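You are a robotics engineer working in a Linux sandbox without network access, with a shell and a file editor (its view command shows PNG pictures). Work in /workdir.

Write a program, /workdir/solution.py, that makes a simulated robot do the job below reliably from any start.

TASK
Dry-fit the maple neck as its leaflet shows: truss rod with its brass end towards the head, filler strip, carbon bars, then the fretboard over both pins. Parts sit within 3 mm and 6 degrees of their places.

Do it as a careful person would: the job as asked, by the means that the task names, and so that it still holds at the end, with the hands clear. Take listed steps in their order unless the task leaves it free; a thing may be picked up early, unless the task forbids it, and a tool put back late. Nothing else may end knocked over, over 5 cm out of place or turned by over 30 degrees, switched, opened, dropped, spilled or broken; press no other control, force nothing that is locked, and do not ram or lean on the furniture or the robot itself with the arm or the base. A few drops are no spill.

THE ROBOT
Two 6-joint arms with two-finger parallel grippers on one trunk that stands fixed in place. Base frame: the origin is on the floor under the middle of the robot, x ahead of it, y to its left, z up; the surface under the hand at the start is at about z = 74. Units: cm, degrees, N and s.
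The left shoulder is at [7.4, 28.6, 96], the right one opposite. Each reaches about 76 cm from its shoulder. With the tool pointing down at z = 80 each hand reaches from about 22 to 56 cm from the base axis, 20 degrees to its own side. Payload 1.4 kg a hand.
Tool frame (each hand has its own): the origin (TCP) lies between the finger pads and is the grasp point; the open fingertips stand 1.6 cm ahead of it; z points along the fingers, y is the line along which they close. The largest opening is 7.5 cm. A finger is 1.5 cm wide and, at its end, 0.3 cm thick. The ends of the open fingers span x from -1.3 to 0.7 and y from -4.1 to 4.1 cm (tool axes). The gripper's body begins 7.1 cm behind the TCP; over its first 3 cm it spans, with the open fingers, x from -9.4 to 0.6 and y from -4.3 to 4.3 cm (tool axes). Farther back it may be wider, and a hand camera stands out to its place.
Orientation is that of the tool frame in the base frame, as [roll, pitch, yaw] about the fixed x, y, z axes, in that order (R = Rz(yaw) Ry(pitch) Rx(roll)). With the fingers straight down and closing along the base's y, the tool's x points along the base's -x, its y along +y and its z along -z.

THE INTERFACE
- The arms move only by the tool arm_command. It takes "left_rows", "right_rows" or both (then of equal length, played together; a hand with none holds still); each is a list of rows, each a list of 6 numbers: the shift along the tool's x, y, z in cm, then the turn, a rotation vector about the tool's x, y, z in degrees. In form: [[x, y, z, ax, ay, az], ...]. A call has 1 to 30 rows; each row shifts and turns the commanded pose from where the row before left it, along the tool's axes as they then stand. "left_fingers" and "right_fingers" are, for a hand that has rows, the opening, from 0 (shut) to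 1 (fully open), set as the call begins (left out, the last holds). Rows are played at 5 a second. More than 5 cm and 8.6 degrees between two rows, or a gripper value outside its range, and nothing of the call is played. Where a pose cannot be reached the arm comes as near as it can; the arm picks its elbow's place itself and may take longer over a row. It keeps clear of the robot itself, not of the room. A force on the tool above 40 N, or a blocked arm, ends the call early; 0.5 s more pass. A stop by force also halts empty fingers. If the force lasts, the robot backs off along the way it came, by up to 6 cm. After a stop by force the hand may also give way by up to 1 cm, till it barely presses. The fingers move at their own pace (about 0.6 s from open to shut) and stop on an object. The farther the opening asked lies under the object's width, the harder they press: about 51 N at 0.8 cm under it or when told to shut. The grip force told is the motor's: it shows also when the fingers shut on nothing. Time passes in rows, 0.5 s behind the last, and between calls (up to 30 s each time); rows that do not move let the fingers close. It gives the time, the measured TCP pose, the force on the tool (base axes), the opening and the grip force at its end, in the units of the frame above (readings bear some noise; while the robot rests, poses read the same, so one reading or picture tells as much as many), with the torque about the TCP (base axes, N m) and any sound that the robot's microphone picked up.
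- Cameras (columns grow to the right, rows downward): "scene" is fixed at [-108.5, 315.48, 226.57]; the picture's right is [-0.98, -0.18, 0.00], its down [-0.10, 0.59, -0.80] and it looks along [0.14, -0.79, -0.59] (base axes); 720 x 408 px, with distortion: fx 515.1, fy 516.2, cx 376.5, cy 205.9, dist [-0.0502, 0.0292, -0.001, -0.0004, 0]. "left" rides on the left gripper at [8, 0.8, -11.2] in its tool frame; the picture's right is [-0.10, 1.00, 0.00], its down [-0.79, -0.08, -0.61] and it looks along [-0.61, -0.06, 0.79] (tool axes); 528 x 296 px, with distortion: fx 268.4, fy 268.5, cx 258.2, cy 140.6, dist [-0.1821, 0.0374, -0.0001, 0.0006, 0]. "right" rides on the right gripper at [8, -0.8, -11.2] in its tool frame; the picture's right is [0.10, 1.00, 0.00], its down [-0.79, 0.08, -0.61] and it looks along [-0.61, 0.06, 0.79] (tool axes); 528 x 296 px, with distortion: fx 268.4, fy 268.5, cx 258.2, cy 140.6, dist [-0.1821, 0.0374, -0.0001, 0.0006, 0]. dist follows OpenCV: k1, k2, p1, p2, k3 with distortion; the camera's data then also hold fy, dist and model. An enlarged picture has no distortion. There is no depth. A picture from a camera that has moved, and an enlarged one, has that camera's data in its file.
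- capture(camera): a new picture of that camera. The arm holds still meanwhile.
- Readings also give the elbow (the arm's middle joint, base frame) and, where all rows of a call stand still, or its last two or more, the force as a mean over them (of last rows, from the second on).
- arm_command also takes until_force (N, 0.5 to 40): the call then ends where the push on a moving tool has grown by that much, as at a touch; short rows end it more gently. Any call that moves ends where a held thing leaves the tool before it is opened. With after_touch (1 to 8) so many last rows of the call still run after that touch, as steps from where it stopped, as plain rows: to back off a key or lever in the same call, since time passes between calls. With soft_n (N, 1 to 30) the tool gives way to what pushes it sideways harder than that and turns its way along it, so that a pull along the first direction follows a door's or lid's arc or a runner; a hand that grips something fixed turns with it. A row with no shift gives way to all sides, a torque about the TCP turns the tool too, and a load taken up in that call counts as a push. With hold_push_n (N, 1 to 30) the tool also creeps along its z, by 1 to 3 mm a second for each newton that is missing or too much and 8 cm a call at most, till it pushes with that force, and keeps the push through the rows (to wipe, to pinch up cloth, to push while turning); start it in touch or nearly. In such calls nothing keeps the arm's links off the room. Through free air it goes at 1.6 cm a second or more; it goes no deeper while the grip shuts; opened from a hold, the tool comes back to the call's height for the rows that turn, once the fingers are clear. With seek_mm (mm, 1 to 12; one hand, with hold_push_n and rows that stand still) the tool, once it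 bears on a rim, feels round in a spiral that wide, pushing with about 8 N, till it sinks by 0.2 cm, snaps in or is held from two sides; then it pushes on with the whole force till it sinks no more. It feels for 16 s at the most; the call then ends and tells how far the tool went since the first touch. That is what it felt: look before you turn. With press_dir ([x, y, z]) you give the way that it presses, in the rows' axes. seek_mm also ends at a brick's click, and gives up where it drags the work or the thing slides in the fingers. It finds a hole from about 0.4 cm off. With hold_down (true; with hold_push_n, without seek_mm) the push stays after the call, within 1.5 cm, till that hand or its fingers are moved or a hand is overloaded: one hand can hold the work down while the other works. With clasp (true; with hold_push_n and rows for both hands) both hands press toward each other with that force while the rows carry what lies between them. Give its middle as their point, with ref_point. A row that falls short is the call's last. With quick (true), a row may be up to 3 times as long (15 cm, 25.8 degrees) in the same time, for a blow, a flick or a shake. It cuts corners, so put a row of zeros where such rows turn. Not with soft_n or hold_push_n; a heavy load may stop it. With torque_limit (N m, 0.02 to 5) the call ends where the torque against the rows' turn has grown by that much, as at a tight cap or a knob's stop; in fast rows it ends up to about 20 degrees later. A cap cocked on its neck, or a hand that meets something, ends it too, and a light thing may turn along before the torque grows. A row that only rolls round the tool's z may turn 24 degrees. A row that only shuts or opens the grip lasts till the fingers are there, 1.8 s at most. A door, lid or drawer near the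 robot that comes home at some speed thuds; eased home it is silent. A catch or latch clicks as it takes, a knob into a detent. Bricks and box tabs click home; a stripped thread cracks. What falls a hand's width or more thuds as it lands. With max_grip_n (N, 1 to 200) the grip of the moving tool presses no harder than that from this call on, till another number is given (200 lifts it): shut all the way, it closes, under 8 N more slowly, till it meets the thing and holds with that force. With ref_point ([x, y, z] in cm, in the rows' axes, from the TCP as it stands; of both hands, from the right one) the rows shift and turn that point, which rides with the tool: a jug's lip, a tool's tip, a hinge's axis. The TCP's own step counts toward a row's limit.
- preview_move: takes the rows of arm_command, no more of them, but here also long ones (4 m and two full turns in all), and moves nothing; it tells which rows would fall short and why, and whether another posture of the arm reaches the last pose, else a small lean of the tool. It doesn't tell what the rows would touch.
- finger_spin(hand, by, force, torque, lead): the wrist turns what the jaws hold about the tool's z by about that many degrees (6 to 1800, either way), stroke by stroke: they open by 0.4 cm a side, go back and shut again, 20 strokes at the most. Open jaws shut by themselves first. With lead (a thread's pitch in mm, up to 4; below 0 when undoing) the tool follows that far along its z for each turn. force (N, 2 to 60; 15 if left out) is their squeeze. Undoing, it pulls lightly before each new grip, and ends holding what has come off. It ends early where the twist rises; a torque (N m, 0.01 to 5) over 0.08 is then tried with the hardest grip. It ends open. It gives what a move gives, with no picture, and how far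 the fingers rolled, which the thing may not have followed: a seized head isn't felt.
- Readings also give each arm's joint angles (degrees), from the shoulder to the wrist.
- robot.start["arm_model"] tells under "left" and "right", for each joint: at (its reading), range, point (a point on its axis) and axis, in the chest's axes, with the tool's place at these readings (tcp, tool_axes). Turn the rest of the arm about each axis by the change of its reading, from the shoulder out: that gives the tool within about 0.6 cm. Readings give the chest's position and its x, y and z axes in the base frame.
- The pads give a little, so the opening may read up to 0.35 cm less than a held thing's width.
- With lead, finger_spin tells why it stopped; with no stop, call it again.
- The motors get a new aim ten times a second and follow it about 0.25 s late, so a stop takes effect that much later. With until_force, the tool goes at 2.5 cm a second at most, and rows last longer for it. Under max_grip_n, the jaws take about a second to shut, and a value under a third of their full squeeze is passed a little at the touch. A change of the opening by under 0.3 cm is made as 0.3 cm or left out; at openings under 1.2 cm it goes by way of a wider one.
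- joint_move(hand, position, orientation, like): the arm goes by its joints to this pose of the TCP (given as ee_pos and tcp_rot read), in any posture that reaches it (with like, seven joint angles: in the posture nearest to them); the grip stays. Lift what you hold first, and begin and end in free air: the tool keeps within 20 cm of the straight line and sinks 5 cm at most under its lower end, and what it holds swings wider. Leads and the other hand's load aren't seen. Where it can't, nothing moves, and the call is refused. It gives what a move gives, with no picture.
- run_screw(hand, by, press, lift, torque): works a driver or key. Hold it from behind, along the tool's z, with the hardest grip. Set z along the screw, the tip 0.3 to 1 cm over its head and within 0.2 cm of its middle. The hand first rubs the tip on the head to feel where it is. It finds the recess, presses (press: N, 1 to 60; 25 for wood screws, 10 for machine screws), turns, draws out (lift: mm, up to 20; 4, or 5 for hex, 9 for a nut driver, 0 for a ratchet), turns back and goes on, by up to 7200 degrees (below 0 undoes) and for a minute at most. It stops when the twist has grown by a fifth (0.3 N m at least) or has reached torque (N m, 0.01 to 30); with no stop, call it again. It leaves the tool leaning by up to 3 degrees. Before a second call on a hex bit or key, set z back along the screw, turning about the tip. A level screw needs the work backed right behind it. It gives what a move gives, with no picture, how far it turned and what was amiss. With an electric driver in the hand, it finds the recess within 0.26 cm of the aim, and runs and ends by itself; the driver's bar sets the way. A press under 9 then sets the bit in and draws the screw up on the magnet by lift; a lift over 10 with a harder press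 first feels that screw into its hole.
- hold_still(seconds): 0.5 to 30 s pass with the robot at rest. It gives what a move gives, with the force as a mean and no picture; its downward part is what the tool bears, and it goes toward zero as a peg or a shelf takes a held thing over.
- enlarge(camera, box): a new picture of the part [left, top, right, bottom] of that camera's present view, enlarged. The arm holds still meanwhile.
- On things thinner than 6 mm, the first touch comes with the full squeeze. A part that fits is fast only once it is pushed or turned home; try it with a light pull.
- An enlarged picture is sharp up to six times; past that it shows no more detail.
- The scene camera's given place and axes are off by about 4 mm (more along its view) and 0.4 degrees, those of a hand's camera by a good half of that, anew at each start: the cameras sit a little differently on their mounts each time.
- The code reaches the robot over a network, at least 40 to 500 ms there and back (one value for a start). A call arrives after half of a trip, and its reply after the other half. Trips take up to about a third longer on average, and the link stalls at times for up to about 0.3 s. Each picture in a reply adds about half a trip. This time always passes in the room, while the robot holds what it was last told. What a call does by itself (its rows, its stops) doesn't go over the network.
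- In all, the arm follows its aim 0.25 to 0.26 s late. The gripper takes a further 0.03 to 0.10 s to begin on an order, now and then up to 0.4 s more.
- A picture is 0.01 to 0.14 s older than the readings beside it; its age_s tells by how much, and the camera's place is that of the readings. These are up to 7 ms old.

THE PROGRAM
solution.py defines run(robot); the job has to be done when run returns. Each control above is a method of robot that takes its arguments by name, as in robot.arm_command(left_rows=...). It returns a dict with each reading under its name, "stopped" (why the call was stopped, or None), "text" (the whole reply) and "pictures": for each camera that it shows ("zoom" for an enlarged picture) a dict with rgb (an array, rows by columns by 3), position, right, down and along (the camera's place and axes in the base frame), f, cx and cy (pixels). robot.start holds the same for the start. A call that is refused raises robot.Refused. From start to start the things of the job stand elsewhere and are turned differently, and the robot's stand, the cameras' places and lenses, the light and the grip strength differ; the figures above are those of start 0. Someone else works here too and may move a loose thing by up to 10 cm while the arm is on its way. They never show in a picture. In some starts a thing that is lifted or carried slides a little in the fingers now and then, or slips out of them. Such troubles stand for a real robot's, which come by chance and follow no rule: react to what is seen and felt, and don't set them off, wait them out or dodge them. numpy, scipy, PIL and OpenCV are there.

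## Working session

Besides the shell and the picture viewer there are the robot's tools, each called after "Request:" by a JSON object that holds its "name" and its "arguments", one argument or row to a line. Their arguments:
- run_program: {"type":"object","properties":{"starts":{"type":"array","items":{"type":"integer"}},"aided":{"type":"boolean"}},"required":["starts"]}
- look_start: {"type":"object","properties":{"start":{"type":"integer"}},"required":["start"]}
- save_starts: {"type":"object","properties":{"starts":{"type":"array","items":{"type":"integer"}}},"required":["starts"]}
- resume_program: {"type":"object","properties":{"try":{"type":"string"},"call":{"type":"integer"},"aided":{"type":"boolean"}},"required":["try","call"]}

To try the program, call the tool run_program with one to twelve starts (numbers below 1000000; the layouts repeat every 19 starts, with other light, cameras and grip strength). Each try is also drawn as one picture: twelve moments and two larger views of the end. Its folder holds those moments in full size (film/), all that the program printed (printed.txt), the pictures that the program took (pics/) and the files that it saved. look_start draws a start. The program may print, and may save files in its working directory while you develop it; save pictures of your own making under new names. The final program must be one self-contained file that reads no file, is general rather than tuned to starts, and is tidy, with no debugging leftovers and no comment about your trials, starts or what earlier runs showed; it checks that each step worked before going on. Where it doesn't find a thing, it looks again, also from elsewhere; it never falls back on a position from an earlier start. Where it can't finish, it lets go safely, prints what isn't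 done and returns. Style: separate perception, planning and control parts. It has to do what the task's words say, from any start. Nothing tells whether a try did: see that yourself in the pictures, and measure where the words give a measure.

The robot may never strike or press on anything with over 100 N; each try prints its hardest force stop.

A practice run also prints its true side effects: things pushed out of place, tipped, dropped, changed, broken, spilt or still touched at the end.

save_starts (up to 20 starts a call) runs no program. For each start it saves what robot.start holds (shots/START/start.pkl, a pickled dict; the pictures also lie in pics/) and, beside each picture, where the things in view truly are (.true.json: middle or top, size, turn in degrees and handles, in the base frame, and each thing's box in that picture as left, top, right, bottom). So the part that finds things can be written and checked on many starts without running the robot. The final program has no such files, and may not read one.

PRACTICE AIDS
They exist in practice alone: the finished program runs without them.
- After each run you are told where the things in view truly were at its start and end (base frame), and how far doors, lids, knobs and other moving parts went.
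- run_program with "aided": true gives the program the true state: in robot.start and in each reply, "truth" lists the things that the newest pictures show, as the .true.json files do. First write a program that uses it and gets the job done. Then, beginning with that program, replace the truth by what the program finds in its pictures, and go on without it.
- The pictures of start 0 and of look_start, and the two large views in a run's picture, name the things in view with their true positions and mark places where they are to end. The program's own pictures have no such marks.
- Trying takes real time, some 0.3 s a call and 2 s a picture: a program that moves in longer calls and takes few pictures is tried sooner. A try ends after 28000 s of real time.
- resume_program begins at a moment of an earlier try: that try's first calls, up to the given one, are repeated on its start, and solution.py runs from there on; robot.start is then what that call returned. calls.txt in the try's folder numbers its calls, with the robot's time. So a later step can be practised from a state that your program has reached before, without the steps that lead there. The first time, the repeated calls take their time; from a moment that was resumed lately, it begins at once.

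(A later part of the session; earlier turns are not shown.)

```bash
cd /workdir; wc -l dev/c*.py; cat dev/c1*.py dev/c2*.py
```

```text
   199 dev/c1_geom.py
   158 dev/c2_models.py
   172 dev/c3_vision.py
   269 dev/c4_belief.py
   153 dev/c5_find.py
   286 dev/c6_plan.py
   169 dev/c7_control.py
   259 dev/c8_survey.py
   571 dev/c9_job.py
    16 dev/cc.py
    19 dev/collect.py
  2236 dev/core.py
  1272 dev/core_old.py
  5779 total
import contextlib
import itertools

import cv2
import numpy as np
from scipy.spatial import ConvexHull
from scipy.spatial.transform import Rotation

rad = np.radians
HANDS = ("left", "right")
X_AXIS, Y_AXIS, Z_AXIS = np.eye(3)


# ======================================================================================
# Geometry (cm and radians; poses are 4 x 4 matrices, twists are (shift, turn))
# ======================================================================================

CROSS = np.array([np.cross(np.eye(3), axis) for axis in np.eye(3)]).reshape(3, 9)


def skew(v):
    return (v @ CROSS).reshape(3, 3)


def rotation(vector):
    vector = np.asarray(vector, float)
    angle = np.linalg.norm(vector, axis=-1)[..., None, None]
    k = (vector @ CROSS).reshape(*vector.shape[:-1], 3, 3) / (angle + 1e-30)
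    return np.eye(3) + np.sin(angle) * k + (1 - np.cos(angle)) * k @ k


def turn_of(matrix):
    return Rotation.from_matrix(matrix[..., :3, :3]).as_rotvec()


def pose_of(matrix, shift):
    pose = np.zeros((*np.broadcast_shapes(np.shape(matrix)[:-2], np.shape(shift)[:-1]), 4, 4))
    pose[..., :3, :3], pose[..., :3, 3], pose[..., 3, 3] = matrix, shift, 1
    return pose


def frame(shift=(0, 0, 0), turn=(0, 0, 0)):
    return pose_of(turn if np.ndim(turn) == 2 else rotation(turn), shift)


def inverse(pose):
    matrix = np.swapaxes(pose[..., :3, :3], -1, -2)
    return pose_of(matrix, -(matrix @ pose[..., :3, 3:])[..., 0])


def apply(pose, points):
    shift = pose[:3, 3] if pose.ndim == 2 else pose[..., None, :3, 3]
    return np.asarray(points, float) @ np.swapaxes(pose[..., :3, :3], -1, -2) + shift


def turned_about(point, matrix):
    return pose_of(matrix, point - matrix @ point)


def adjoint(pose):
    """Maps a twist in the pose's own axes to a twist about the base's origin."""
    r = pose[:3, :3]
    return np.block([[r, skew(pose[:3, 3]) @ r], [np.zeros((3, 3)), r]])


def unit(v):
    return v / (np.linalg.norm(v, axis=-1, keepdims=True) + 1e-12)


def heading(pose):
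    return np.arctan2(pose[1, 0], pose[0, 0])


def roll_of(pose):
    return np.arctan2(pose[2, 1], pose[2, 2])


class Hull:
    """A convex solid."""

    def __init__(self, corners):
        self.corners = np.asarray(corners, float)
        planes = ConvexHull(self.corners).equations
        self.planes = planes[np.unique(planes.round(5), axis=0, return_index=True)[1]]

    def blocks(self, eye, points, margin):
        """Which lines of sight from eye to the points pass within margin of the solid."""
        start = self.planes[:, :3] @ eye + self.planes[:, 3] - margin
        rate = (points - eye) @ self.planes[:, :3].T
        at = -start / np.where(np.abs(rate) < 1e-9, 1e-9, rate)
        enter = np.where(rate < 0, at, 0).max(axis=1)
        leave = np.where(rate >= 0, at, 1).min(axis=1)
        return np.maximum(enter, 0) < np.minimum(leave, 1)

    def distance(self, points):
        """A lower bound of the points' distance; negative inside."""
        return (points @ self.planes[:, :3].T + self.planes[:, 3]).max(axis=-1)


def box(xs, ys, zs):
    return Hull([(x, y, z) for x in xs for y in ys for z in zs])


class Chain:
    """Forward and inverse kinematics of one arm. Postures and poses may come in arrays of any shape."""

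    MOVING = [0, 1, 3, 4, 5, 6]
    LEVEL = rad([0, 0, 90, 0, 90, 0])  # the upper arm stands upright, and the forearm and the tool point ahead
    MASSES = np.array([0, 1.47, 0.98, 0.46, 0.4, 0.8])
    HAND_BALLS = np.array([(-4.5, 0, -14, 4.5), (-4.5, -3.5, -8.5, 5), (-4.5, 3.5, -8.5, 5), (3, 0, -12.5, 3),
                           (8, 0, -12, 3.2), (-1.2, -3.3, -2.5, 2.8), (-1.2, 3.3, -2.5, 2.8), (0, -3, 0.5, 1.5),
                           (0, 3, 0.5, 1.5)])

    def __init__(self, start, hand):
        model = start["arm_model"][hand]
        chest = frame(start["chest position"], Rotation.from_matrix(np.transpose(start["chest axes"])).as_matrix())
        self.low, self.high = (rad(model["range"])[self.MOVING] + rad([3, -3])).T
        self.low[2] = max(self.low[2], rad(24))  # the elbow stays on one side of its straight position
        self.home = rad(model["at"])[self.MOVING]
        self.points = apply(chest, model["point"])[self.MOVING]
        self.axes = unit(np.array(model["axis"])[self.MOVING]) @ chest[:3, :3].T
        self.tool = chest @ frame(model["tcp"], Rotation.from_matrix(np.transpose(model["tool_axes"])).as_matrix())
        self.tool, self.points, self.axes = self.links(self.LEVEL)
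        self.home = self.LEVEL

    def links(self, q):
        """The tool's pose, and a point and the direction of each joint's axis."""
        turns = rotation((q - self.home)[..., None] * self.axes)
        pose, points, axes = np.broadcast_to(np.eye(4), (*q.shape[:-1], 4, 4)), [], []
        for joint, (point, axis) in enumerate(zip(self.points, self.axes)):
            points.append(pose[..., :3, :3] @ point + pose[..., :3, 3])
            axes.append(pose[..., :3, :3] @ axis)
            pose = pose @ turned_about(point, turns[..., joint, :, :])
        return pose @ self.tool, np.stack(points, axis=-2), np.stack(axes, axis=-2)

    def forward(self, q):
        return self.links(q)[0]

    def twists(self, q):
        """The tool's twist, about the base's origin, for each joint."""
        _, points, axes = self.links(q)
        return np.c_[np.cross(points, axes), axes].T

    def inverse(self, tool):
        """The posture for a tool pose, in closed form; NaN where the arm is too short."""
        p, axes = self.points, self.axes
        wrist = p[5] + (p[4] - p[5]) @ axes[5] * axes[5]
        upper, fore, last = (complex(*(b - a)[::2]) for a, b in ((p[1], p[2]), (p[2], p[3]), (p[3], wrist)))
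        goal = tool[..., :3, :3] @ apply(inverse(self.tool), wrist) + tool[..., :3, 3] - p[0]
        yaw = np.arctan2(goal[..., 1], goal[..., 0])
        turn = rotation(-yaw[..., None] * Z_AXIS) @ tool[..., :3, :3]
        pitch, swing = np.arctan2(turn[..., 2, 2], turn[..., 0, 2]), np.arcsin(np.clip(turn[..., 1, 2], -1, 1))
        reach = (np.hypot(goal[..., 0], goal[..., 1]) + 1j * goal[..., 2] - complex(*(p[1] - p[0])[::2])
                 - last * np.exp(1j * pitch))
        cosine = (abs(reach) ** 2 - abs(upper) ** 2 - abs(fore) ** 2) / (2 * abs(upper * fore))
        bend = np.arccos(np.where(np.abs(cosine) <= 1, cosine, np.nan))
        elbow = bend + np.angle(fore / upper)
        shoulder = np.angle((upper + fore * np.exp(-1j * elbow)) * np.conj(reach))
        roll = np.arctan2(turn[..., 1, 0], turn[..., 1, 1])
        signs = np.sign([axes[0, 2], 1, 1, 1, axes[4, 2], axes[5, 0]])
        angles = np.stack([yaw, shoulder, elbow, -pitch - shoulder - elbow, swing, roll], axis=-1)
        return self.LEVEL + signs * ((angles + np.pi) % (2 * np.pi) - np.pi)

    def room(self, q):
        """How far each joint is from its nearer limit; negative beyond it."""
        return np.nan_to_num(np.minimum(q - self.low, self.high - q), nan=-1)

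    def weight_torques(self, q):
        tool, p, axes = self.links(q)
        centres = np.concatenate([(p[..., :-1, :] + p[..., 1:, :]) / 2, (2 * p[..., 5:, :] + tool[..., None, :3, 3]) / 3], -2)
        carried = np.triu(np.tile(self.MASSES, (6, 1)))
        levers = carried @ centres - carried.sum(axis=1)[:, None] * p
        return (axes * np.cross(levers, -0.0981 * Z_AXIS)).sum(axis=-1)

    def balls(self, q):
        """Spheres (x, y, z, radius) that enclose the arm (the first twelve), its gripper and its camera."""
        tool, p, _ = self.links(q)
        along = np.r_[np.linspace(1, 3, 11), 4]
        links = np.maximum(1 - np.abs(along[:, None] - np.arange(6)), 0) @ p
        centres = np.concatenate([links, apply(tool, self.HAND_BALLS[:, :3])], axis=-2)
        radii = np.broadcast_to(np.r_[[4.5] * 12, self.HAND_BALLS[:, 3]], centres.shape[:-1])
        return np.concatenate([centres, radii[..., None]], axis=-1)


def clearance(balls, others):
    """The least gap between each set of spheres and the other spheres."""
    others = others.reshape(-1, 4)
    squares = (balls[..., None, :3] ** 2).sum(axis=-1) + (others[:, :3] ** 2).sum(axis=1) - 2 * balls[..., :3] @ others[:, :3].T
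    return (np.sqrt(np.abs(squares)) - balls[..., 3:] - others[:, 3]).min(axis=(-2, -1))


def pointing_down(facing, lean=0.0, roll=0.0):
    """A tool orientation: the camera faces this heading, the fingers lean toward it and roll round it."""
    turns = [rotation(np.multiply.outer(*pair)) for pair in ((facing, Z_AXIS), (roll, X_AXIS), (lean, -Y_AXIS))]
    return turns[0] @ turns[1] @ turns[2] @ np.diag([-1.0, 1, -1])


def raised(pose, height):
    return frame(height * Z_AXIS) @ pose


# ======================================================================================
# Models of the things. The neck, the board and each strip have their own frame:
# x toward the head, z up, the origin on the top face.
# ======================================================================================

TABLE_Z = 74.0
REST_HEIGHT = 1.2       # the rests hold the parts this far over the table
NECK_HEIGHT = 3.4       # the neck's top face over the table
NECK_LENGTH = 46.0
SIDE_CHANNEL_Y = 1.38
PINS = np.array([(-21.8, 1.9, 0.0), (21.5, -1.5, 0.0)])  # at the heel and at the head
PIN_HEIGHT = 0.62
SLEEVE_X, NUT_X = -1.1, 20.55  # the middles of the truss rod's blue sleeve and of its brass end
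DOTS = [(14.57, 0), (8.63, 0), (3.34, 0), (-1.37, 0), (-7.5, 1.1), (-7.5, -1.1), (-12.64, 0), (-15.6, 0), (-18.24, 0)]
JIG_HALF_WIDTH = 5.0    # the jig's plate and clamps reach this far from the neck's middle
SUPPORT_X = 13.0        # the board's rest bears it this far from its middle
TIP_Z = 1.6             # the fingertips ahead of the TCP
TIP_X = (-0.5, 0.6)     # the span of their flat end
FULL_GAP = 7.5

# How the colour (red, green, blue) changes across an edge, toward its left.
ANY_STEP, BRIGHTER = np.array([(0, 0, 0), (0.4, 0.5, 0.1)])
REDDER, BLUER, YELLOWER = np.array([(0.7, -0.7, 0), (-0.7, 0, 0.7), (0.6, 0, -0.6)])


class Shape:
    """The edges of a rigid thing that show in pictures, and the solids that hide what lies behind."""

    def __init__(self, tolerance, solids=(), finest=np.inf):
        self.tolerance = tolerance  # how far the real edges may lie from these
        self.finest = finest        # edges this close to each other have to show apart
        self.solids = list(solids)
        self.screens = []           # the solids that may hide some of the thing's own edges
        self.points, self.along, self.inward, self.step = np.zeros((4, 0, 3))
        self.faces = np.zeros((0, 2, 3))
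        self.edge, self.long = np.zeros(0, int), np.zeros(0, bool)

    def add(self, points, along, faces, step, long):
        count = len(points)
        along = np.broadcast_to(along, (count, 3))
        self.points = np.r_[self.points, points]
        self.along = np.r_[self.along, along]
        self.inward = np.r_[self.inward, np.cross(faces[0], along)]
        self.faces = np.r_[self.faces, np.broadcast_to(faces, (count, 2, 3))]
        self.edge = np.r_[self.edge, np.full(count, self.edge.max(initial=-1) + 1)]
        self.step = np.r_[self.step, np.tile(step, (count, 1))]
        self.long = np.r_[self.long, np.full(count, long)]

    def line(self, a, b, faces=(Z_AXIS, Z_AXIS), step=ANY_STEP):
        """An edge between two faces, of which the first lies on its left."""
        a, b = np.array(a, float), np.array(b, float)
        length = np.linalg.norm(b - a)
        gap = min(0.25 * length, 0.25)
        steps = np.linspace(gap, length - gap, max(3, int(length / 0.12)))
        self.add(a + np.outer(steps / length, b - a), (b - a) / length, faces, step, length > 8)

    def border(self, corners, z=0.0, step=ANY_STEP):
        """Edges from corner to corner of a level face, which lies on the left of the way."""
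        for a, b in zip(corners, corners[1:]):
            self.line((*a, z), (*b, z), step=step)

    def ring(self, centre, radius, step):
        """A level circle; step is the change of colour toward its inside."""
        angles = np.linspace(0, 2 * np.pi, 12, endpoint=False)
        outward = np.c_[np.cos(angles), np.sin(angles), 0 * angles]
        self.add(centre + radius * outward, np.cross(Z_AXIS, outward), (Z_AXIS, Z_AXIS), step, False)

    def slab(self, corners, height):
        """All edges of a flat solid whose top face has these corners, counterclockwise."""
        top = np.array([(*corner, 0.0) for corner in corners])
        down = -height * Z_AXIS
        sides = np.cross(unit(np.roll(top, -1, axis=0) - top), Z_AXIS)
        for a, b, side, side_before in zip(top, np.roll(top, -1, axis=0), sides, np.roll(sides, 1, axis=0)):
            self.line(a, b, (Z_AXIS, side))
            self.line(a + down, b + down, (side, -Z_AXIS))
            self.line(a, a + down, (side, side_before))
        self.solids.append(Hull(np.r_[top, top + down]))


def rectangle(x0, x1, half_width, y=0.0):
    return [(x0, y - half_width), (x1, y - half_width), (x1, y + half_width), (x0, y + half_width)]


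def neck_shape():
    """The neck on its jig, which still shows when the board covers the neck."""
    outline = [(23, 2.35), (-23, 3.0), (-23, -3.0), (23, -2.35)]
    shape = Shape(0.008, [Hull([(x, y, z) for x, y in outline for z in (-0.06, -NECK_HEIGHT)])], 0.62)
    slot = [(23, -0.52), (20.4, -0.52), (20.4, -0.36), (-20.6, -0.36), (-20.6, 0.36), (20.4, 0.36), (20.4, 0.52),
            (23, 0.52)]
    for rim in (outline + slot, *(rectangle(-18.6, 18.6, 0.31, side * SIDE_CHANNEL_Y)[::-1] for side in (-1, 1))):
        shape.border(rim + rim[:1], step=BRIGHTER)
    shape.border(np.roll(rectangle(-25.49, 23, JIG_HALF_WIDTH), 2, axis=0).tolist(), -2.23)
    for side in (-1, 1):
        shape.ring((-24.31, 4.1 * side, -2.17), 0.37, BLUER)
        for x in (-18, 18):  # a clamp and its screw
            shape.border([(x + side * dx, side * y) for dx, y in ((1.98, 3.1), (1.98, 4.69), (-1.98, 4.69), (-1.98, 3.1))], -1.34)
            shape.ring((x, 3.8 * side, -1.27), 0.37, BLUER)
            shape.solids.append(box((x - 2, x + 2), (2.4 * side, 4.7 * side), (-2.2, -1.4)))
    shape.solids.append(box((-25.4, 42), (-4.95, 4.95), (-NECK_HEIGHT, -2.3)))
    shape.screens = shape.solids
    return shape


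def strip_shape(length, width, height):
    shape = Shape(0.025)
    shape.slab(rectangle(-length / 2, length / 2, width / 2), height)
    return shape


def rod_shape():
    shape = Shape(0.03, [box((19.45, 21.65), (-0.4, 0.4), (-0.9, -0.05))])
    shape.slab(rectangle(-21.65, 19.42, 0.31), 0.95)
    sleeve = np.abs(shape.points[:, 0] - SLEEVE_X) < 19.05  # its edges are rounded
    shape.points[sleeve] -= 0.03 * np.sign(shape.points[sleeve] + 0.5 * Z_AXIS) * (0, 1, 1)
    for x, step in ((-20.15, BLUER), (17.95, -BLUER), (19.47, YELLOWER)):  # steel, blue sleeve, steel, brass
        shape.line((x, 0.31, 0), (x, -0.31, 0), step=step)
        shape.line((x, -0.31, 0), (x, -0.31, -0.95), (-Y_AXIS, -Y_AXIS), step)
        shape.line((x, 0.31, -0.95), (x, 0.31, 0), (Y_AXIS, Y_AXIS), step)
    return shape


def board_shape():
    shape = Shape(0.015)
    shape.slab([(23, 2.3), (-23, 2.95), (-23, -2.95), (23, -2.3)], 0.6)
    for dot in DOTS:
        shape.ring((*dot, 0), 0.305, BRIGHTER)
    for hole in PINS:
        shape.ring(hole, 0.38, BRIGHTER)
        shape.ring(hole, 0.205, -BRIGHTER)
    return shape


def fingertip_shape():
    """The outline of the fully open fingers' ends, as the hand's own camera sees it."""
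    shape = Shape(0.008)
    for side in (-1, 1):
        for a, b in (((-0.45, 0, 1.6), (0.5, 0, 1.6)), ((-0.65, 0, 1.48), (-1.95, 0, -0.08)),
                     ((0.6, 0.29, 1.5), (0.6, 0.6, -0.2)), ((0.6, 0.02, 1.6), (0.6, 0.2, 1.6))):
            a, b = ((x, side * (y + 3.785), z) for x, y, z in (a, b))
            shape.line(a, b, (-Z_AXIS, X_AXIS))
    return shape


def finger_solids(side):
    """One finger in the tool's axes, as it stands with the gripper shut."""
    sections = [(TIP_Z, TIP_X[0], 0.28), (-0.5, -2.3, 0.75), (-3.7, -5.2, 2.1), (-5.0, -9.3, 2.5), (-6.8, -9.3, 2.5)]
    return [Hull([(x, side * y, z) for z, back, thick in pair for x in (back, 0.6) for y in (0, thick)])
            for pair in zip(sections, sections[1:])]


FINGERS = {side: finger_solids(side) for side in (-1, 1)}
BEAM_FRONT = 15.7  # the trunk's beam carries the arms, and reaches this far over the table
BEAM = box((-15, BEAM_FRONT), (-41.5, 41.5), (79.5, 86.6))
TRUNK = [box((-15, 16.5), (-42, 42), (74, 88)), box((0, 12), (-35, 35), (74, 99)), box((-5, 5), (-5, 5), (74, 140))]
GRIPPER_BODY = box((-9.6, 0.8), (-4.6, 4.6), (-13.0, -6.7))
HAND_CAMERA = box((7.2, 10.4), (-2.1, 2.1), (-13.6, -10.4))
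```

```bash
cd /workdir; cat dev/c3*.py dev/c4*.py
```

```text
# ======================================================================================
# Perception 1: fitting a shape's edges to a picture
# ======================================================================================

class Picture:
    def __init__(self, data):
        self.rgb = cv2.GaussianBlur(np.asarray(data["rgb"], np.float32), (0, 0), 0.7)
        self.size = np.array(self.rgb.shape[1::-1])
        self.focal = np.array([data["f"], data.get("fy") or data["f"]])
        self.centre = np.array([data["cx"], data["cy"]]) - 0.5
        self.dist = data.get("dist")
        axes = np.transpose([data["right"], data["down"], data["along"]])
        self.told_pose = frame(data["position"], Rotation.from_matrix(axes).as_matrix())

    def project(self, points):
        """Pixels of points in the camera's axes; far outside the picture for points out of view."""
        xy = points[..., :2] / np.maximum(points[..., 2:], 1e-3)
        r2 = (xy ** 2).sum(axis=-1, keepdims=True)
        if self.dist is not None:
            k1, k2, p1, p2, k3 = self.dist
            r = np.minimum(r2, 3.0)
            skewed = 2 * xy * (xy @ [[p2], [p1]]) + r * [p2, p1]
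            xy = xy * (1 + r * (k1 + r * (k2 + r * k3))) + skewed
        return np.where((r2 < 3.0) & (points[..., 2:] > 1), xy * self.focal + self.centre, -1e4)

    def contains(self, pixels, border=0):
        return ((pixels >= border) & (pixels <= self.size - 1 - border)).all(axis=-1)

    def colours(self, pixels):
        flat = pixels.reshape(-1, 2).astype(np.float32)
        grid = np.r_[flat, np.zeros((-len(flat) % 500 + 500, 2), np.float32)].reshape(-1, 500, 2)
        found = cv2.remap(self.rgb, grid, None, cv2.INTER_LINEAR, borderMode=cv2.BORDER_REPLICATE)
        return found.reshape(-1, 3)[:len(flat)].reshape(*pixels.shape[:-1], 3)


class EdgeSamples:
    """Spaced points of a shape's visible edges, with the colour steps found across each of them."""

    STEP = 0.5  # pixels between the places tried across an edge

    def __init__(self, picture, shape, pose, hidden):
        """pose is the shape's in the camera's axes; hidden tells which points in these axes are covered."""
        points = apply(pose, shape.points)
        pixels = picture.project(points)
        facing = np.einsum("nfk,nk->nf", shape.faces @ pose[:3, :3].T, -unit(points)).max(axis=1) > 0.08
        slant = np.abs((np.cross(shape.along, shape.inward) @ pose[:3, :3].T * unit(points)).sum(axis=1))
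        resolved = shape.finest * (slant + 1e-9) * picture.focal[0] > 1.6 * points[:, 2]
        index = np.flatnonzero(facing & resolved & picture.contains(pixels, 4))
        walked = np.cumsum(np.minimum(np.linalg.norm(np.diff(pixels[index], axis=0, prepend=0), axis=1), 20))
        spacing = np.where(shape.long[index], 9, 2.5)
        index = index[(np.diff(walked // spacing, prepend=-1) != 0) | (np.diff(shape.edge[index], prepend=-1) != 0)]
        index = index[~hidden(points[index])]
        for solid in shape.screens:
            index = index[~solid.blocks(inverse(pose)[:3, 3], shape.points[index], 0.05)]

        self.picture, self.shape, self.index, self.count = picture, shape, index, len(index)
        self.pixels, self.long = pixels[index], shape.long[index]
        self.tangents = unit(self.pixels_at(pose, 0.01 * shape.along[index]) - self.pixels)
        self.normals = self.tangents @ [[0, 1], [-1, 0]]
        inward = self.pixels_at(pose, 0.01 * shape.inward[index]) - self.pixels
        self.normals *= np.where((inward * self.normals).sum(axis=1) < 0, -1, 1)[:, None]
        self.rates = self.rates_at(pose)
        # The points of one edge err together, so a long edge counts as a few independent points only.
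        company = np.bincount(shape.edge[index], minlength=1)[shape.edge[index]]
        self.share = np.minimum(1, np.where(self.long, 4, 2) / np.maximum(company, 1))
        self.error = np.hypot(0.3, shape.tolerance * picture.focal[0] / points[index, 2])

    def pixels_at(self, pose, shift=0):
        return self.picture.project(apply(pose, self.shape.points[self.index] + shift))

    def offsets_at(self, pose):
        return ((self.pixels_at(pose) - self.pixels) * self.normals).sum(axis=1)

    def rates_at(self, pose):
        """How far each point moves across its edge, in pixels, for a twist in the shape's axes."""
        here = self.offsets_at(pose)
        slope = np.transpose([((self.pixels_at(pose, 1e-3 * axis) - self.pixels) * self.normals).sum(axis=1) - here
                              for axis in np.eye(3)]) / 1e-3
        return np.c_[slope, np.cross(self.shape.points[self.index], slope)]

    def scan(self, reach):
        """Finds the steps within reach pixels: their strength (0 to 1) and exact offset for each place tried."""
        half = int(reach / self.STEP) + 3
        self.places = np.arange(-half, half + 1) * self.STEP
        lines = self.pixels[:, None] + self.places[:, None] * self.normals[:, None]
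        sideways = (self.tangents * np.where(self.long, 2.0, 0.6)[:, None])[:, None]
        profile = sum(self.picture.colours(lines + k * sideways) for k in (-1, 0, 1)) / 3
        change = np.gradient(profile, self.STEP, axis=1)
        step = self.shape.step[self.index, None]
        slope = np.where(step.any(axis=2), (change * step).sum(axis=2), np.sqrt((change ** 2).mean(axis=2)))
        before, after = np.roll(slope, 1, axis=1), np.roll(slope, -1, axis=1)
        peak = (slope >= before) & (slope > after) & (slope > 1.2) & self.picture.contains(lines, 1)
        peak[:, [0, -1]] = False
        contrast = np.maximum(slope, 0) / (profile.mean(axis=2) + 25)
        self.strength = peak * contrast ** 2 / (contrast ** 2 + 0.05 ** 2)
        self.exact = self.places + peak * self.STEP * (before - after) / 2 / np.minimum(before + after - 2 * slope, -1e-6)

    def pull(self, width):
        """Tables for each place: how much edge lies within about width pixels, and where."""
        kernel = np.exp(-0.5 * ((self.places[:, None] - self.places) / width) ** 2)
        amount = self.strength @ kernel
        return amount, (self.strength * self.exact) @ kernel / (amount + 1e-9)

    def look_up(self, table, offsets):
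        columns = np.clip(np.rint((offsets - self.places[0]) / self.STEP).astype(int), 0, len(self.places) - 1)
        return table[np.arange(self.count), columns]

    def information(self, weights, rates=None):
        rates = self.rates if rates is None else rates
        return rates.T @ (rates * (weights * self.share / self.error ** 2)[:, None])

    def best_twist(self, mean, spread, starts, reach):
        """Draws each start to the edges near it, and gives the twist that then fits best."""
        self.scan(reach)
        twists, prior = starts, np.linalg.inv(spread)
        squares = (self.rates[:, :, None] * self.rates[:, None, :]).reshape(-1, 36)
        finest = max(0.8, np.median(self.error))
        for width in np.geomspace(max(finest, min(reach / 6, 4)), finest, 3):
            amount, target = self.pull(width)
            for _ in range(3):
                offsets = twists @ self.rates.T
                near = self.look_up(amount, offsets)
                weights = near / (near + 0.25) * np.sqrt(self.share) / width ** 2
                normal = (weights @ squares).reshape(-1, 6, 6) + prior
                drawn = (weights * self.look_up(target, offsets)) @ self.rates + prior @ mean
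                twists = np.linalg.solve(normal, drawn[..., None])[..., 0]
        fit = np.minimum(self.look_up(amount, twists @ self.rates.T), 1) @ np.sqrt(self.share)
        return twists[np.argmax(fit - 0.25 * (((twists - mean) @ prior) * (twists - mean)).sum(axis=1))]

    def match(self):
        """Pairs each point with the step that lies on it, if there is one."""
        self.scan(3 * self.error.max() + 1)
        closeness = self.strength * np.exp(-0.5 * (self.exact / (0.5 + self.error[:, None])) ** 2)
        rows, columns = np.arange(self.count), closeness.argmax(axis=1)
        self.found, self.weights = self.exact[rows, columns], closeness[rows, columns]
        self.quality, self.end_quality = self.matched(self.index >= 0), self.matched(~self.long)
        self.evidence = np.sqrt(self.share) @ (np.minimum(1, 2.5 * self.weights) - 0.6)

    def matched(self, chosen):
        """The share of these points that lie on a step; NaN if they are too few to tell."""
        if chosen.sum() < 8:
            return np.nan
        return np.average(np.minimum(1, 2.5 * self.weights[chosen]), weights=np.sqrt(self.share[chosen]))


def fit_shape(picture, shape, pose, spread, hidden):
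    """The shape's pose that fits the picture best, near pose (spread: covariance of a twist), and its matches."""
    random = np.random.default_rng(0)
    best, open_spread = pose, spread
    for _ in range(4):
        samples = EdgeSamples(picture, shape, best, hidden)
        if samples.count < 8:
            return None, None
        doubt = np.sqrt(((samples.rates @ open_spread) * samples.rates).sum(axis=1))
        reach = np.clip(3 * np.percentile(doubt, 95) + 2, 4, 70)
        starts = random.multivariate_normal(np.zeros(6), 1.5 * open_spread, int(np.clip(12 * reach - 40, 4, 400)))
        starts[0] = 0
        back = inverse(best) @ pose
        twist = samples.best_twist(np.r_[back[:3, 3], turn_of(back)], spread, starts, reach)
        best = best @ frame(twist[:3], twist[3:])
        if reach < 6:
            break
        # The long edges are now in place; what they leave open is searched again.
        open_spread = np.linalg.inv(np.linalg.inv(open_spread) + 0.02 * samples.information(samples.long)
                                    + 1e-3 * samples.information(~samples.long))
    samples = EdgeSamples(picture, shape, best, hidden)
    if samples.count < 8:
        return None, None
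    samples.match()
    return best, samples


# ======================================================================================
# Perception 2: one estimate (a Kalman filter) of the arms' errors and the things' poses
# ======================================================================================

# What a picture shows of a thing: nothing; long edges, but no end where one should be; long edges only; an end too.
ABSENT, ENDLESS, SIDES, WHOLE = range(4)


class Body:
    """A rigid thing. Its pose is anchor, in its holder's tool axes or the base's, changed by a twist of the state."""

    def __init__(self, name, kind, shape, size=(0, 0, 0), seat=(0, 0, 0), depth=0.0, balance=0.0):
        self.name, self.kind, self.shape = name, kind, shape
        self.length, self.width, self.height = size
        self.seat = np.array(seat, float)  # where its origin belongs, in the neck's axes
        self.depth = depth                 # how far the fingertips reach down its sides
        self.balance = balance             # the x of its centre of mass
        self.anchor, self.holder, self.slot = None, None, None
        self.fitted = False
        self.disturbed = False             # something has gone wrong with it, so it may lie anyhow
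        self.last_place = None             # where it was when it got lost

    def axis(self, count=15):
        return np.linspace(-0.5, 0.5, count)[:, None] * self.length * X_AXIS

    def end_patch(self, end, span):
        """Points round one end of the body, and so far along it."""
        return np.array([(end * (self.length / 2 - x), y, 0) for x in np.linspace(-2.5, span, 8) for y in (-3.2, 3.2)])


class ArmState:
    """What the robot reports of one arm, and where its errors lie in the state."""

    SIZE = 30

    def __init__(self, start, hand, first):
        self.hand, self.chain = hand, Chain(start, hand)
        self.offsets, self.sag, self.play, self.slack, self.mount = (
            slice(k, k + 6) for k in range(first, first + self.SIZE, 6))
        self.side = np.zeros(6)  # the way that each joint last turned
        self.read(start)
        self.picture = self.lens = Picture(start["pictures"][hand])
        self.told_mount = inverse(self.told) @ self.picture.told_pose
        self.tips = Body("fingertips", "fingertips", fingertip_shape())
        self.tips.anchor, self.tips.holder = np.eye(4), hand

    def read(self, reply):
        turn = Rotation.from_euler("xyz", reply[self.hand + "_tcp_rot"], degrees=True).as_matrix()
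        self.told = frame(reply[self.hand + "_ee_pos"], turn)
        self.motors = rad(reply[self.hand + "_joint angles"])[Chain.MOVING]
        self.gap = reply[self.hand + "_finger_gap"]


class Belief:
    OFFSET = rad([2.0, 1.5, 1.5, 3.0, 3.0, 3.0])        # joint zero errors
    SAG = rad([0.0, 0.17, 0.1, 0.3, 0.5, 0.0])          # bending for each N m of weight
    SAG_DOUBT = rad([0.01, 0.15, 0.2, 0.5, 1.0, 0.3])
    SLACK = rad([0.2, 0, 0, 0, 0.03, 0.03])             # how far a link stays behind its motor
    SLACK_DOUBT = rad([0.08, 0.01, 0.01, 0.01, 0.08, 0.08])
    PLAY = rad([0.13, 0.08, 0.1, 0.15, 0.15, 0.18])     # the part that changes from move to move
    MOUNT = np.r_[0.2, 0.2, 0.3, rad([0.3] * 3)]

    def __init__(self, start, bodies):
        self.arms = {hand: ArmState(start, hand, ArmState.SIZE * k) for k, hand in enumerate(HANDS)}
        self.bodies = bodies
        for k, body in enumerate(bodies):
            body.slot = slice(2 * ArmState.SIZE + 6 * k, 2 * ArmState.SIZE + 6 * k + 6)
        self.state = np.zeros(bodies[-1].slot.stop)
        self.spread = np.eye(len(self.state))
        for arm in self.arms.values():
            self.state[arm.sag], self.state[arm.slack] = self.SAG, self.SLACK
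            for slot, doubt in ((arm.offsets, self.OFFSET), (arm.sag, self.SAG_DOUBT), (arm.play, self.PLAY),
                                (arm.slack, self.SLACK_DOUBT), (arm.mount, self.MOUNT)):
                self.spread[slot, slot] = np.diag(doubt ** 2)

    def saved(self):
        return self.state.copy(), self.spread.copy()

    def restore(self, saved):
        self.state, self.spread = (values.copy() for values in saved)

    # ---- the arms

    def read(self, reply):
        for arm in self.arms.values():
            before = arm.motors
            arm.read(reply)
            self.shake(arm.hand, np.exp(-np.abs(arm.motors - before).max() / rad(3)))

    def shake(self, hand, kept, scale=1):
        """Keeps only this share of what is known of the arm's play."""
        play = self.arms[hand].play
        self.state[play] *= kept
        self.spread[play] *= kept
        self.spread[:, play] *= kept
        self.spread[play, play] += np.diag((1 - kept ** 2) * (scale * self.PLAY) ** 2)

    def joints(self, hand):
        """The arm's posture: the motors' readings without the slack."""
        arm = self.arms[hand]
        return arm.motors - self.state[arm.slack] * arm.side

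    def true_joints(self, hand, joints=None):
        arm = self.arms[hand]
        joints = self.joints(hand) if joints is None else joints
        return joints + self.state[arm.offsets] + self.state[arm.play] + self.state[arm.sag] * arm.chain.weight_torques(joints)

    def tool(self, hand):
        arm = self.arms[hand]
        true, read = arm.chain.forward(np.array([self.true_joints(hand), arm.motors]))
        return true @ inverse(read) @ arm.told

    def mount(self, hand):
        arm = self.arms[hand]
        return arm.told_mount @ frame(*self.state[arm.mount].reshape(2, 3))

    def camera(self, hand):
        return self.tool(hand) @ self.mount(hand)

    def tool_rates(self, hand):
        """The twist of the tool, about the base's origin, for each entry of the state."""
        arm = self.arms[hand]
        rates, twists = np.zeros((6, len(self.state))), arm.chain.twists(self.true_joints(hand))
        rates[:, arm.offsets] = rates[:, arm.play] = twists
        rates[:, arm.sag] = twists * arm.chain.weight_torques(arm.motors)
        rates[:, arm.slack] = -twists * arm.side
        return rates

    # ---- the things

    def local(self, body):
        return body.anchor @ frame(*self.state[body.slot].reshape(2, 3)) if body.slot else body.anchor

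    def pose(self, body):
        return self.tool(body.holder) @ self.local(body) if body.holder else self.local(body)

    def body_rates(self, body):
        rates = self.tool_rates(body.holder) if body.holder else np.zeros((6, len(self.state)))
        if body.slot:
            rates[:, body.slot] += adjoint(self.pose(body))
        return rates

    def held(self, hand):
        return [body for body in self.bodies if body.holder == hand]

    def in_fingers(self, hand, body):
        return self.arms[hand].gap > 0.95 * body.width - 0.3

    def put(self, body, pose, doubt):
        """Forgets what was known of the body; it is now thought to lie at pose."""
        body.anchor, body.holder = pose, None
        self.state[body.slot] = self.spread[body.slot] = self.spread[:, body.slot] = 0
        self.loosen(body, doubt)

    def forget(self, body):
        if body.anchor is not None:
            body.last_place = self.pose(body)[:3, 3]
        body.anchor, body.holder, body.fitted, body.disturbed = None, None, False, True

    def loosen(self, body, doubt):
        """The body may have moved by about so many cm along and degrees round its own axes. A held strip cannot roll."""
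        free = (1, 1, 1, body.holder is None or body.kind == "board", 1, 1)
        self.spread[body.slot, body.slot] += np.diag((np.r_[doubt[:3], rad(doubt[3:])] * free) ** 2 + 1e-10)

    def hand_over(self, body, holder):
        """From now on the body moves with this hand, or (None) stays where it is."""
        pose, rates = self.pose(body), self.body_rates(body)
        change = np.eye(len(self.state))
        change[body.slot] = adjoint(inverse(pose)) @ (rates - self.tool_rates(holder) if holder else rates)
        self.spread = change @ self.spread @ change.T
        body.anchor, body.holder = inverse(self.tool(holder)) @ pose if holder else pose, holder
        self.state[body.slot] = 0

    def learn(self, rates, surprise, doubt):
        """Takes in a measurement that is linear in the state."""
        gain = self.spread @ rates.T @ np.linalg.inv(rates @ self.spread @ rates.T + np.diag(np.square(doubt)))
        self.state = self.state + gain @ surprise
        self.spread = self.spread - gain @ rates @ self.spread

    # ---- pictures

    def take(self, hand, data):
        arm = self.arms[hand]
        arm.picture = Picture(data)
        arm.told = arm.picture.told_pose @ inverse(arm.told_mount)
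        return arm.picture

    def recall(self, shots):
        """Goes through (hand, picture) pairs taken since the last move, making each that hand's last picture."""
        for hand, picture in shots:
            if picture is not None:
                self.arms[hand].picture = picture
                yield hand

    def hider(self, hand, bodies=()):
        """A test of which points, in the axes of this hand's camera, are covered by the robot or by these things."""
        camera = self.camera(hand)
        solids = [(self.pose(body), solid, 0.03) for body in bodies for solid in body.shape.solids]
        solids.append((np.eye(4), BEAM, 0.5))
        for arm in self.arms.values():
            tool, margin = self.tool(arm.hand), 0.15 if arm.hand == hand else 0.4
            solids.append((tool, GRIPPER_BODY, margin))
            solids += [(tool @ frame(side * arm.gap / 2 * Y_AXIS), solid, margin)
                       for side in FINGERS for solid in FINGERS[side]]
        solids = [(inverse(pose) @ camera, solid, margin) for pose, solid, margin in solids]

        balls = np.concatenate([arm.chain.balls(self.true_joints(arm.hand))[:12 if arm.hand == hand else 17]
                                for arm in self.arms.values()])
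        centres = apply(inverse(camera), balls[:, :3])

        def hidden(points):
            nearest = np.clip(unit(points) @ centres.T, 0, np.linalg.norm(points, axis=1, keepdims=True))
            by_arms = ((centres ** 2).sum(axis=1) - 2 * nearest * (unit(points) @ centres.T) + nearest ** 2 < balls[:, 3] ** 2)
            by_solids = [solid.blocks(pose[:3, 3], apply(pose, points), margin) for pose, solid, margin in solids]
            return by_arms.any(axis=1) | np.any(by_solids, axis=0)
        return hidden

    def relative(self, hand, body):
        """The body's pose in the camera's axes, and its twist there for each entry of the state."""
        pose, camera = self.pose(body), self.camera(hand)
        rates = self.body_rates(body) - self.tool_rates(hand)
        rates[:, self.arms[hand].mount] -= adjoint(camera)
        return inverse(camera) @ pose, adjoint(inverse(pose)) @ rates

    def match(self, hand, body, slide=0.0):
        """Seeks the body's edges in the hand's last picture, as far out as it is in doubt."""
        pose, rates = self.relative(hand, body)
        spread = rates @ self.spread @ rates.T + np.diag([slide ** 2, 0, 0, 0, 0, 0]) + 1e-9 * np.eye(6)
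        others = [other for other in self.bodies if other is not body and other.anchor is not None and not other.fitted]
        hidden = self.hider(hand, others) if body.slot else lambda points: np.zeros(len(points), bool)
        return fit_shape(self.arms[hand].picture, body.shape, pose, spread, hidden)[1]

    def absorb(self, hand, body, samples):
        """Corrects the estimate by matched edges."""
        before = self.state
        for round_ in range(5):
            pose, rates = self.relative(hand, body)
            miss = samples.found - samples.offsets_at(pose)
            weights = samples.weights / (1 + (miss / (2 * samples.error)) ** 2) if round_ > 1 else samples.weights
            moves = samples.rates_at(pose)
            information = samples.information(weights, moves)
            wanted = moves.T @ (weights * samples.share / samples.error ** 2 * miss)
            gain = self.spread @ rates.T @ np.linalg.inv(np.eye(6) + information @ rates @ self.spread @ rates.T)
            self.state = before + gain @ (wanted + information @ rates @ (self.state - before))
        self.spread = self.spread - gain @ information @ rates @ self.spread
        self.spread = (self.spread + self.spread.T) / 2
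        # A large correction spoils the linear picture of what has been measured before; that counts as more play.
        jolt = max(np.abs(self.state - before)[arm.offsets].max() for arm in self.arms.values())
        for arm in self.arms.values():
            self.spread[arm.play, arm.play] += (0.15 * jolt) ** 2 * np.eye(6)

    def observe(self, hand, body, enough):
        """Fits the body in the hand's last picture, and tells what of it is there; None if it is out of view."""
        samples = self.match(hand, body)
        if samples is None:
            return None
        if samples.quality < enough:
            return ABSENT
        if body.kind != "neck" and samples.end_quality < 0.7:
            slid = self.match(hand, body, 1.0)
            if slid is not None and slid.quality >= enough and slid.end_quality > max(0.55, samples.end_quality + 0.2):
                self.loosen(body, (1.0, 0, 0, 0, 0, 0))
                samples = slid
        if samples.end_quality < 0.5:
            samples.weights = samples.weights * samples.long
        self.absorb(hand, body, samples)
        return SIDES if np.isnan(samples.end_quality) else WHOLE if samples.end_quality >= 0.5 else ENDLESS
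```

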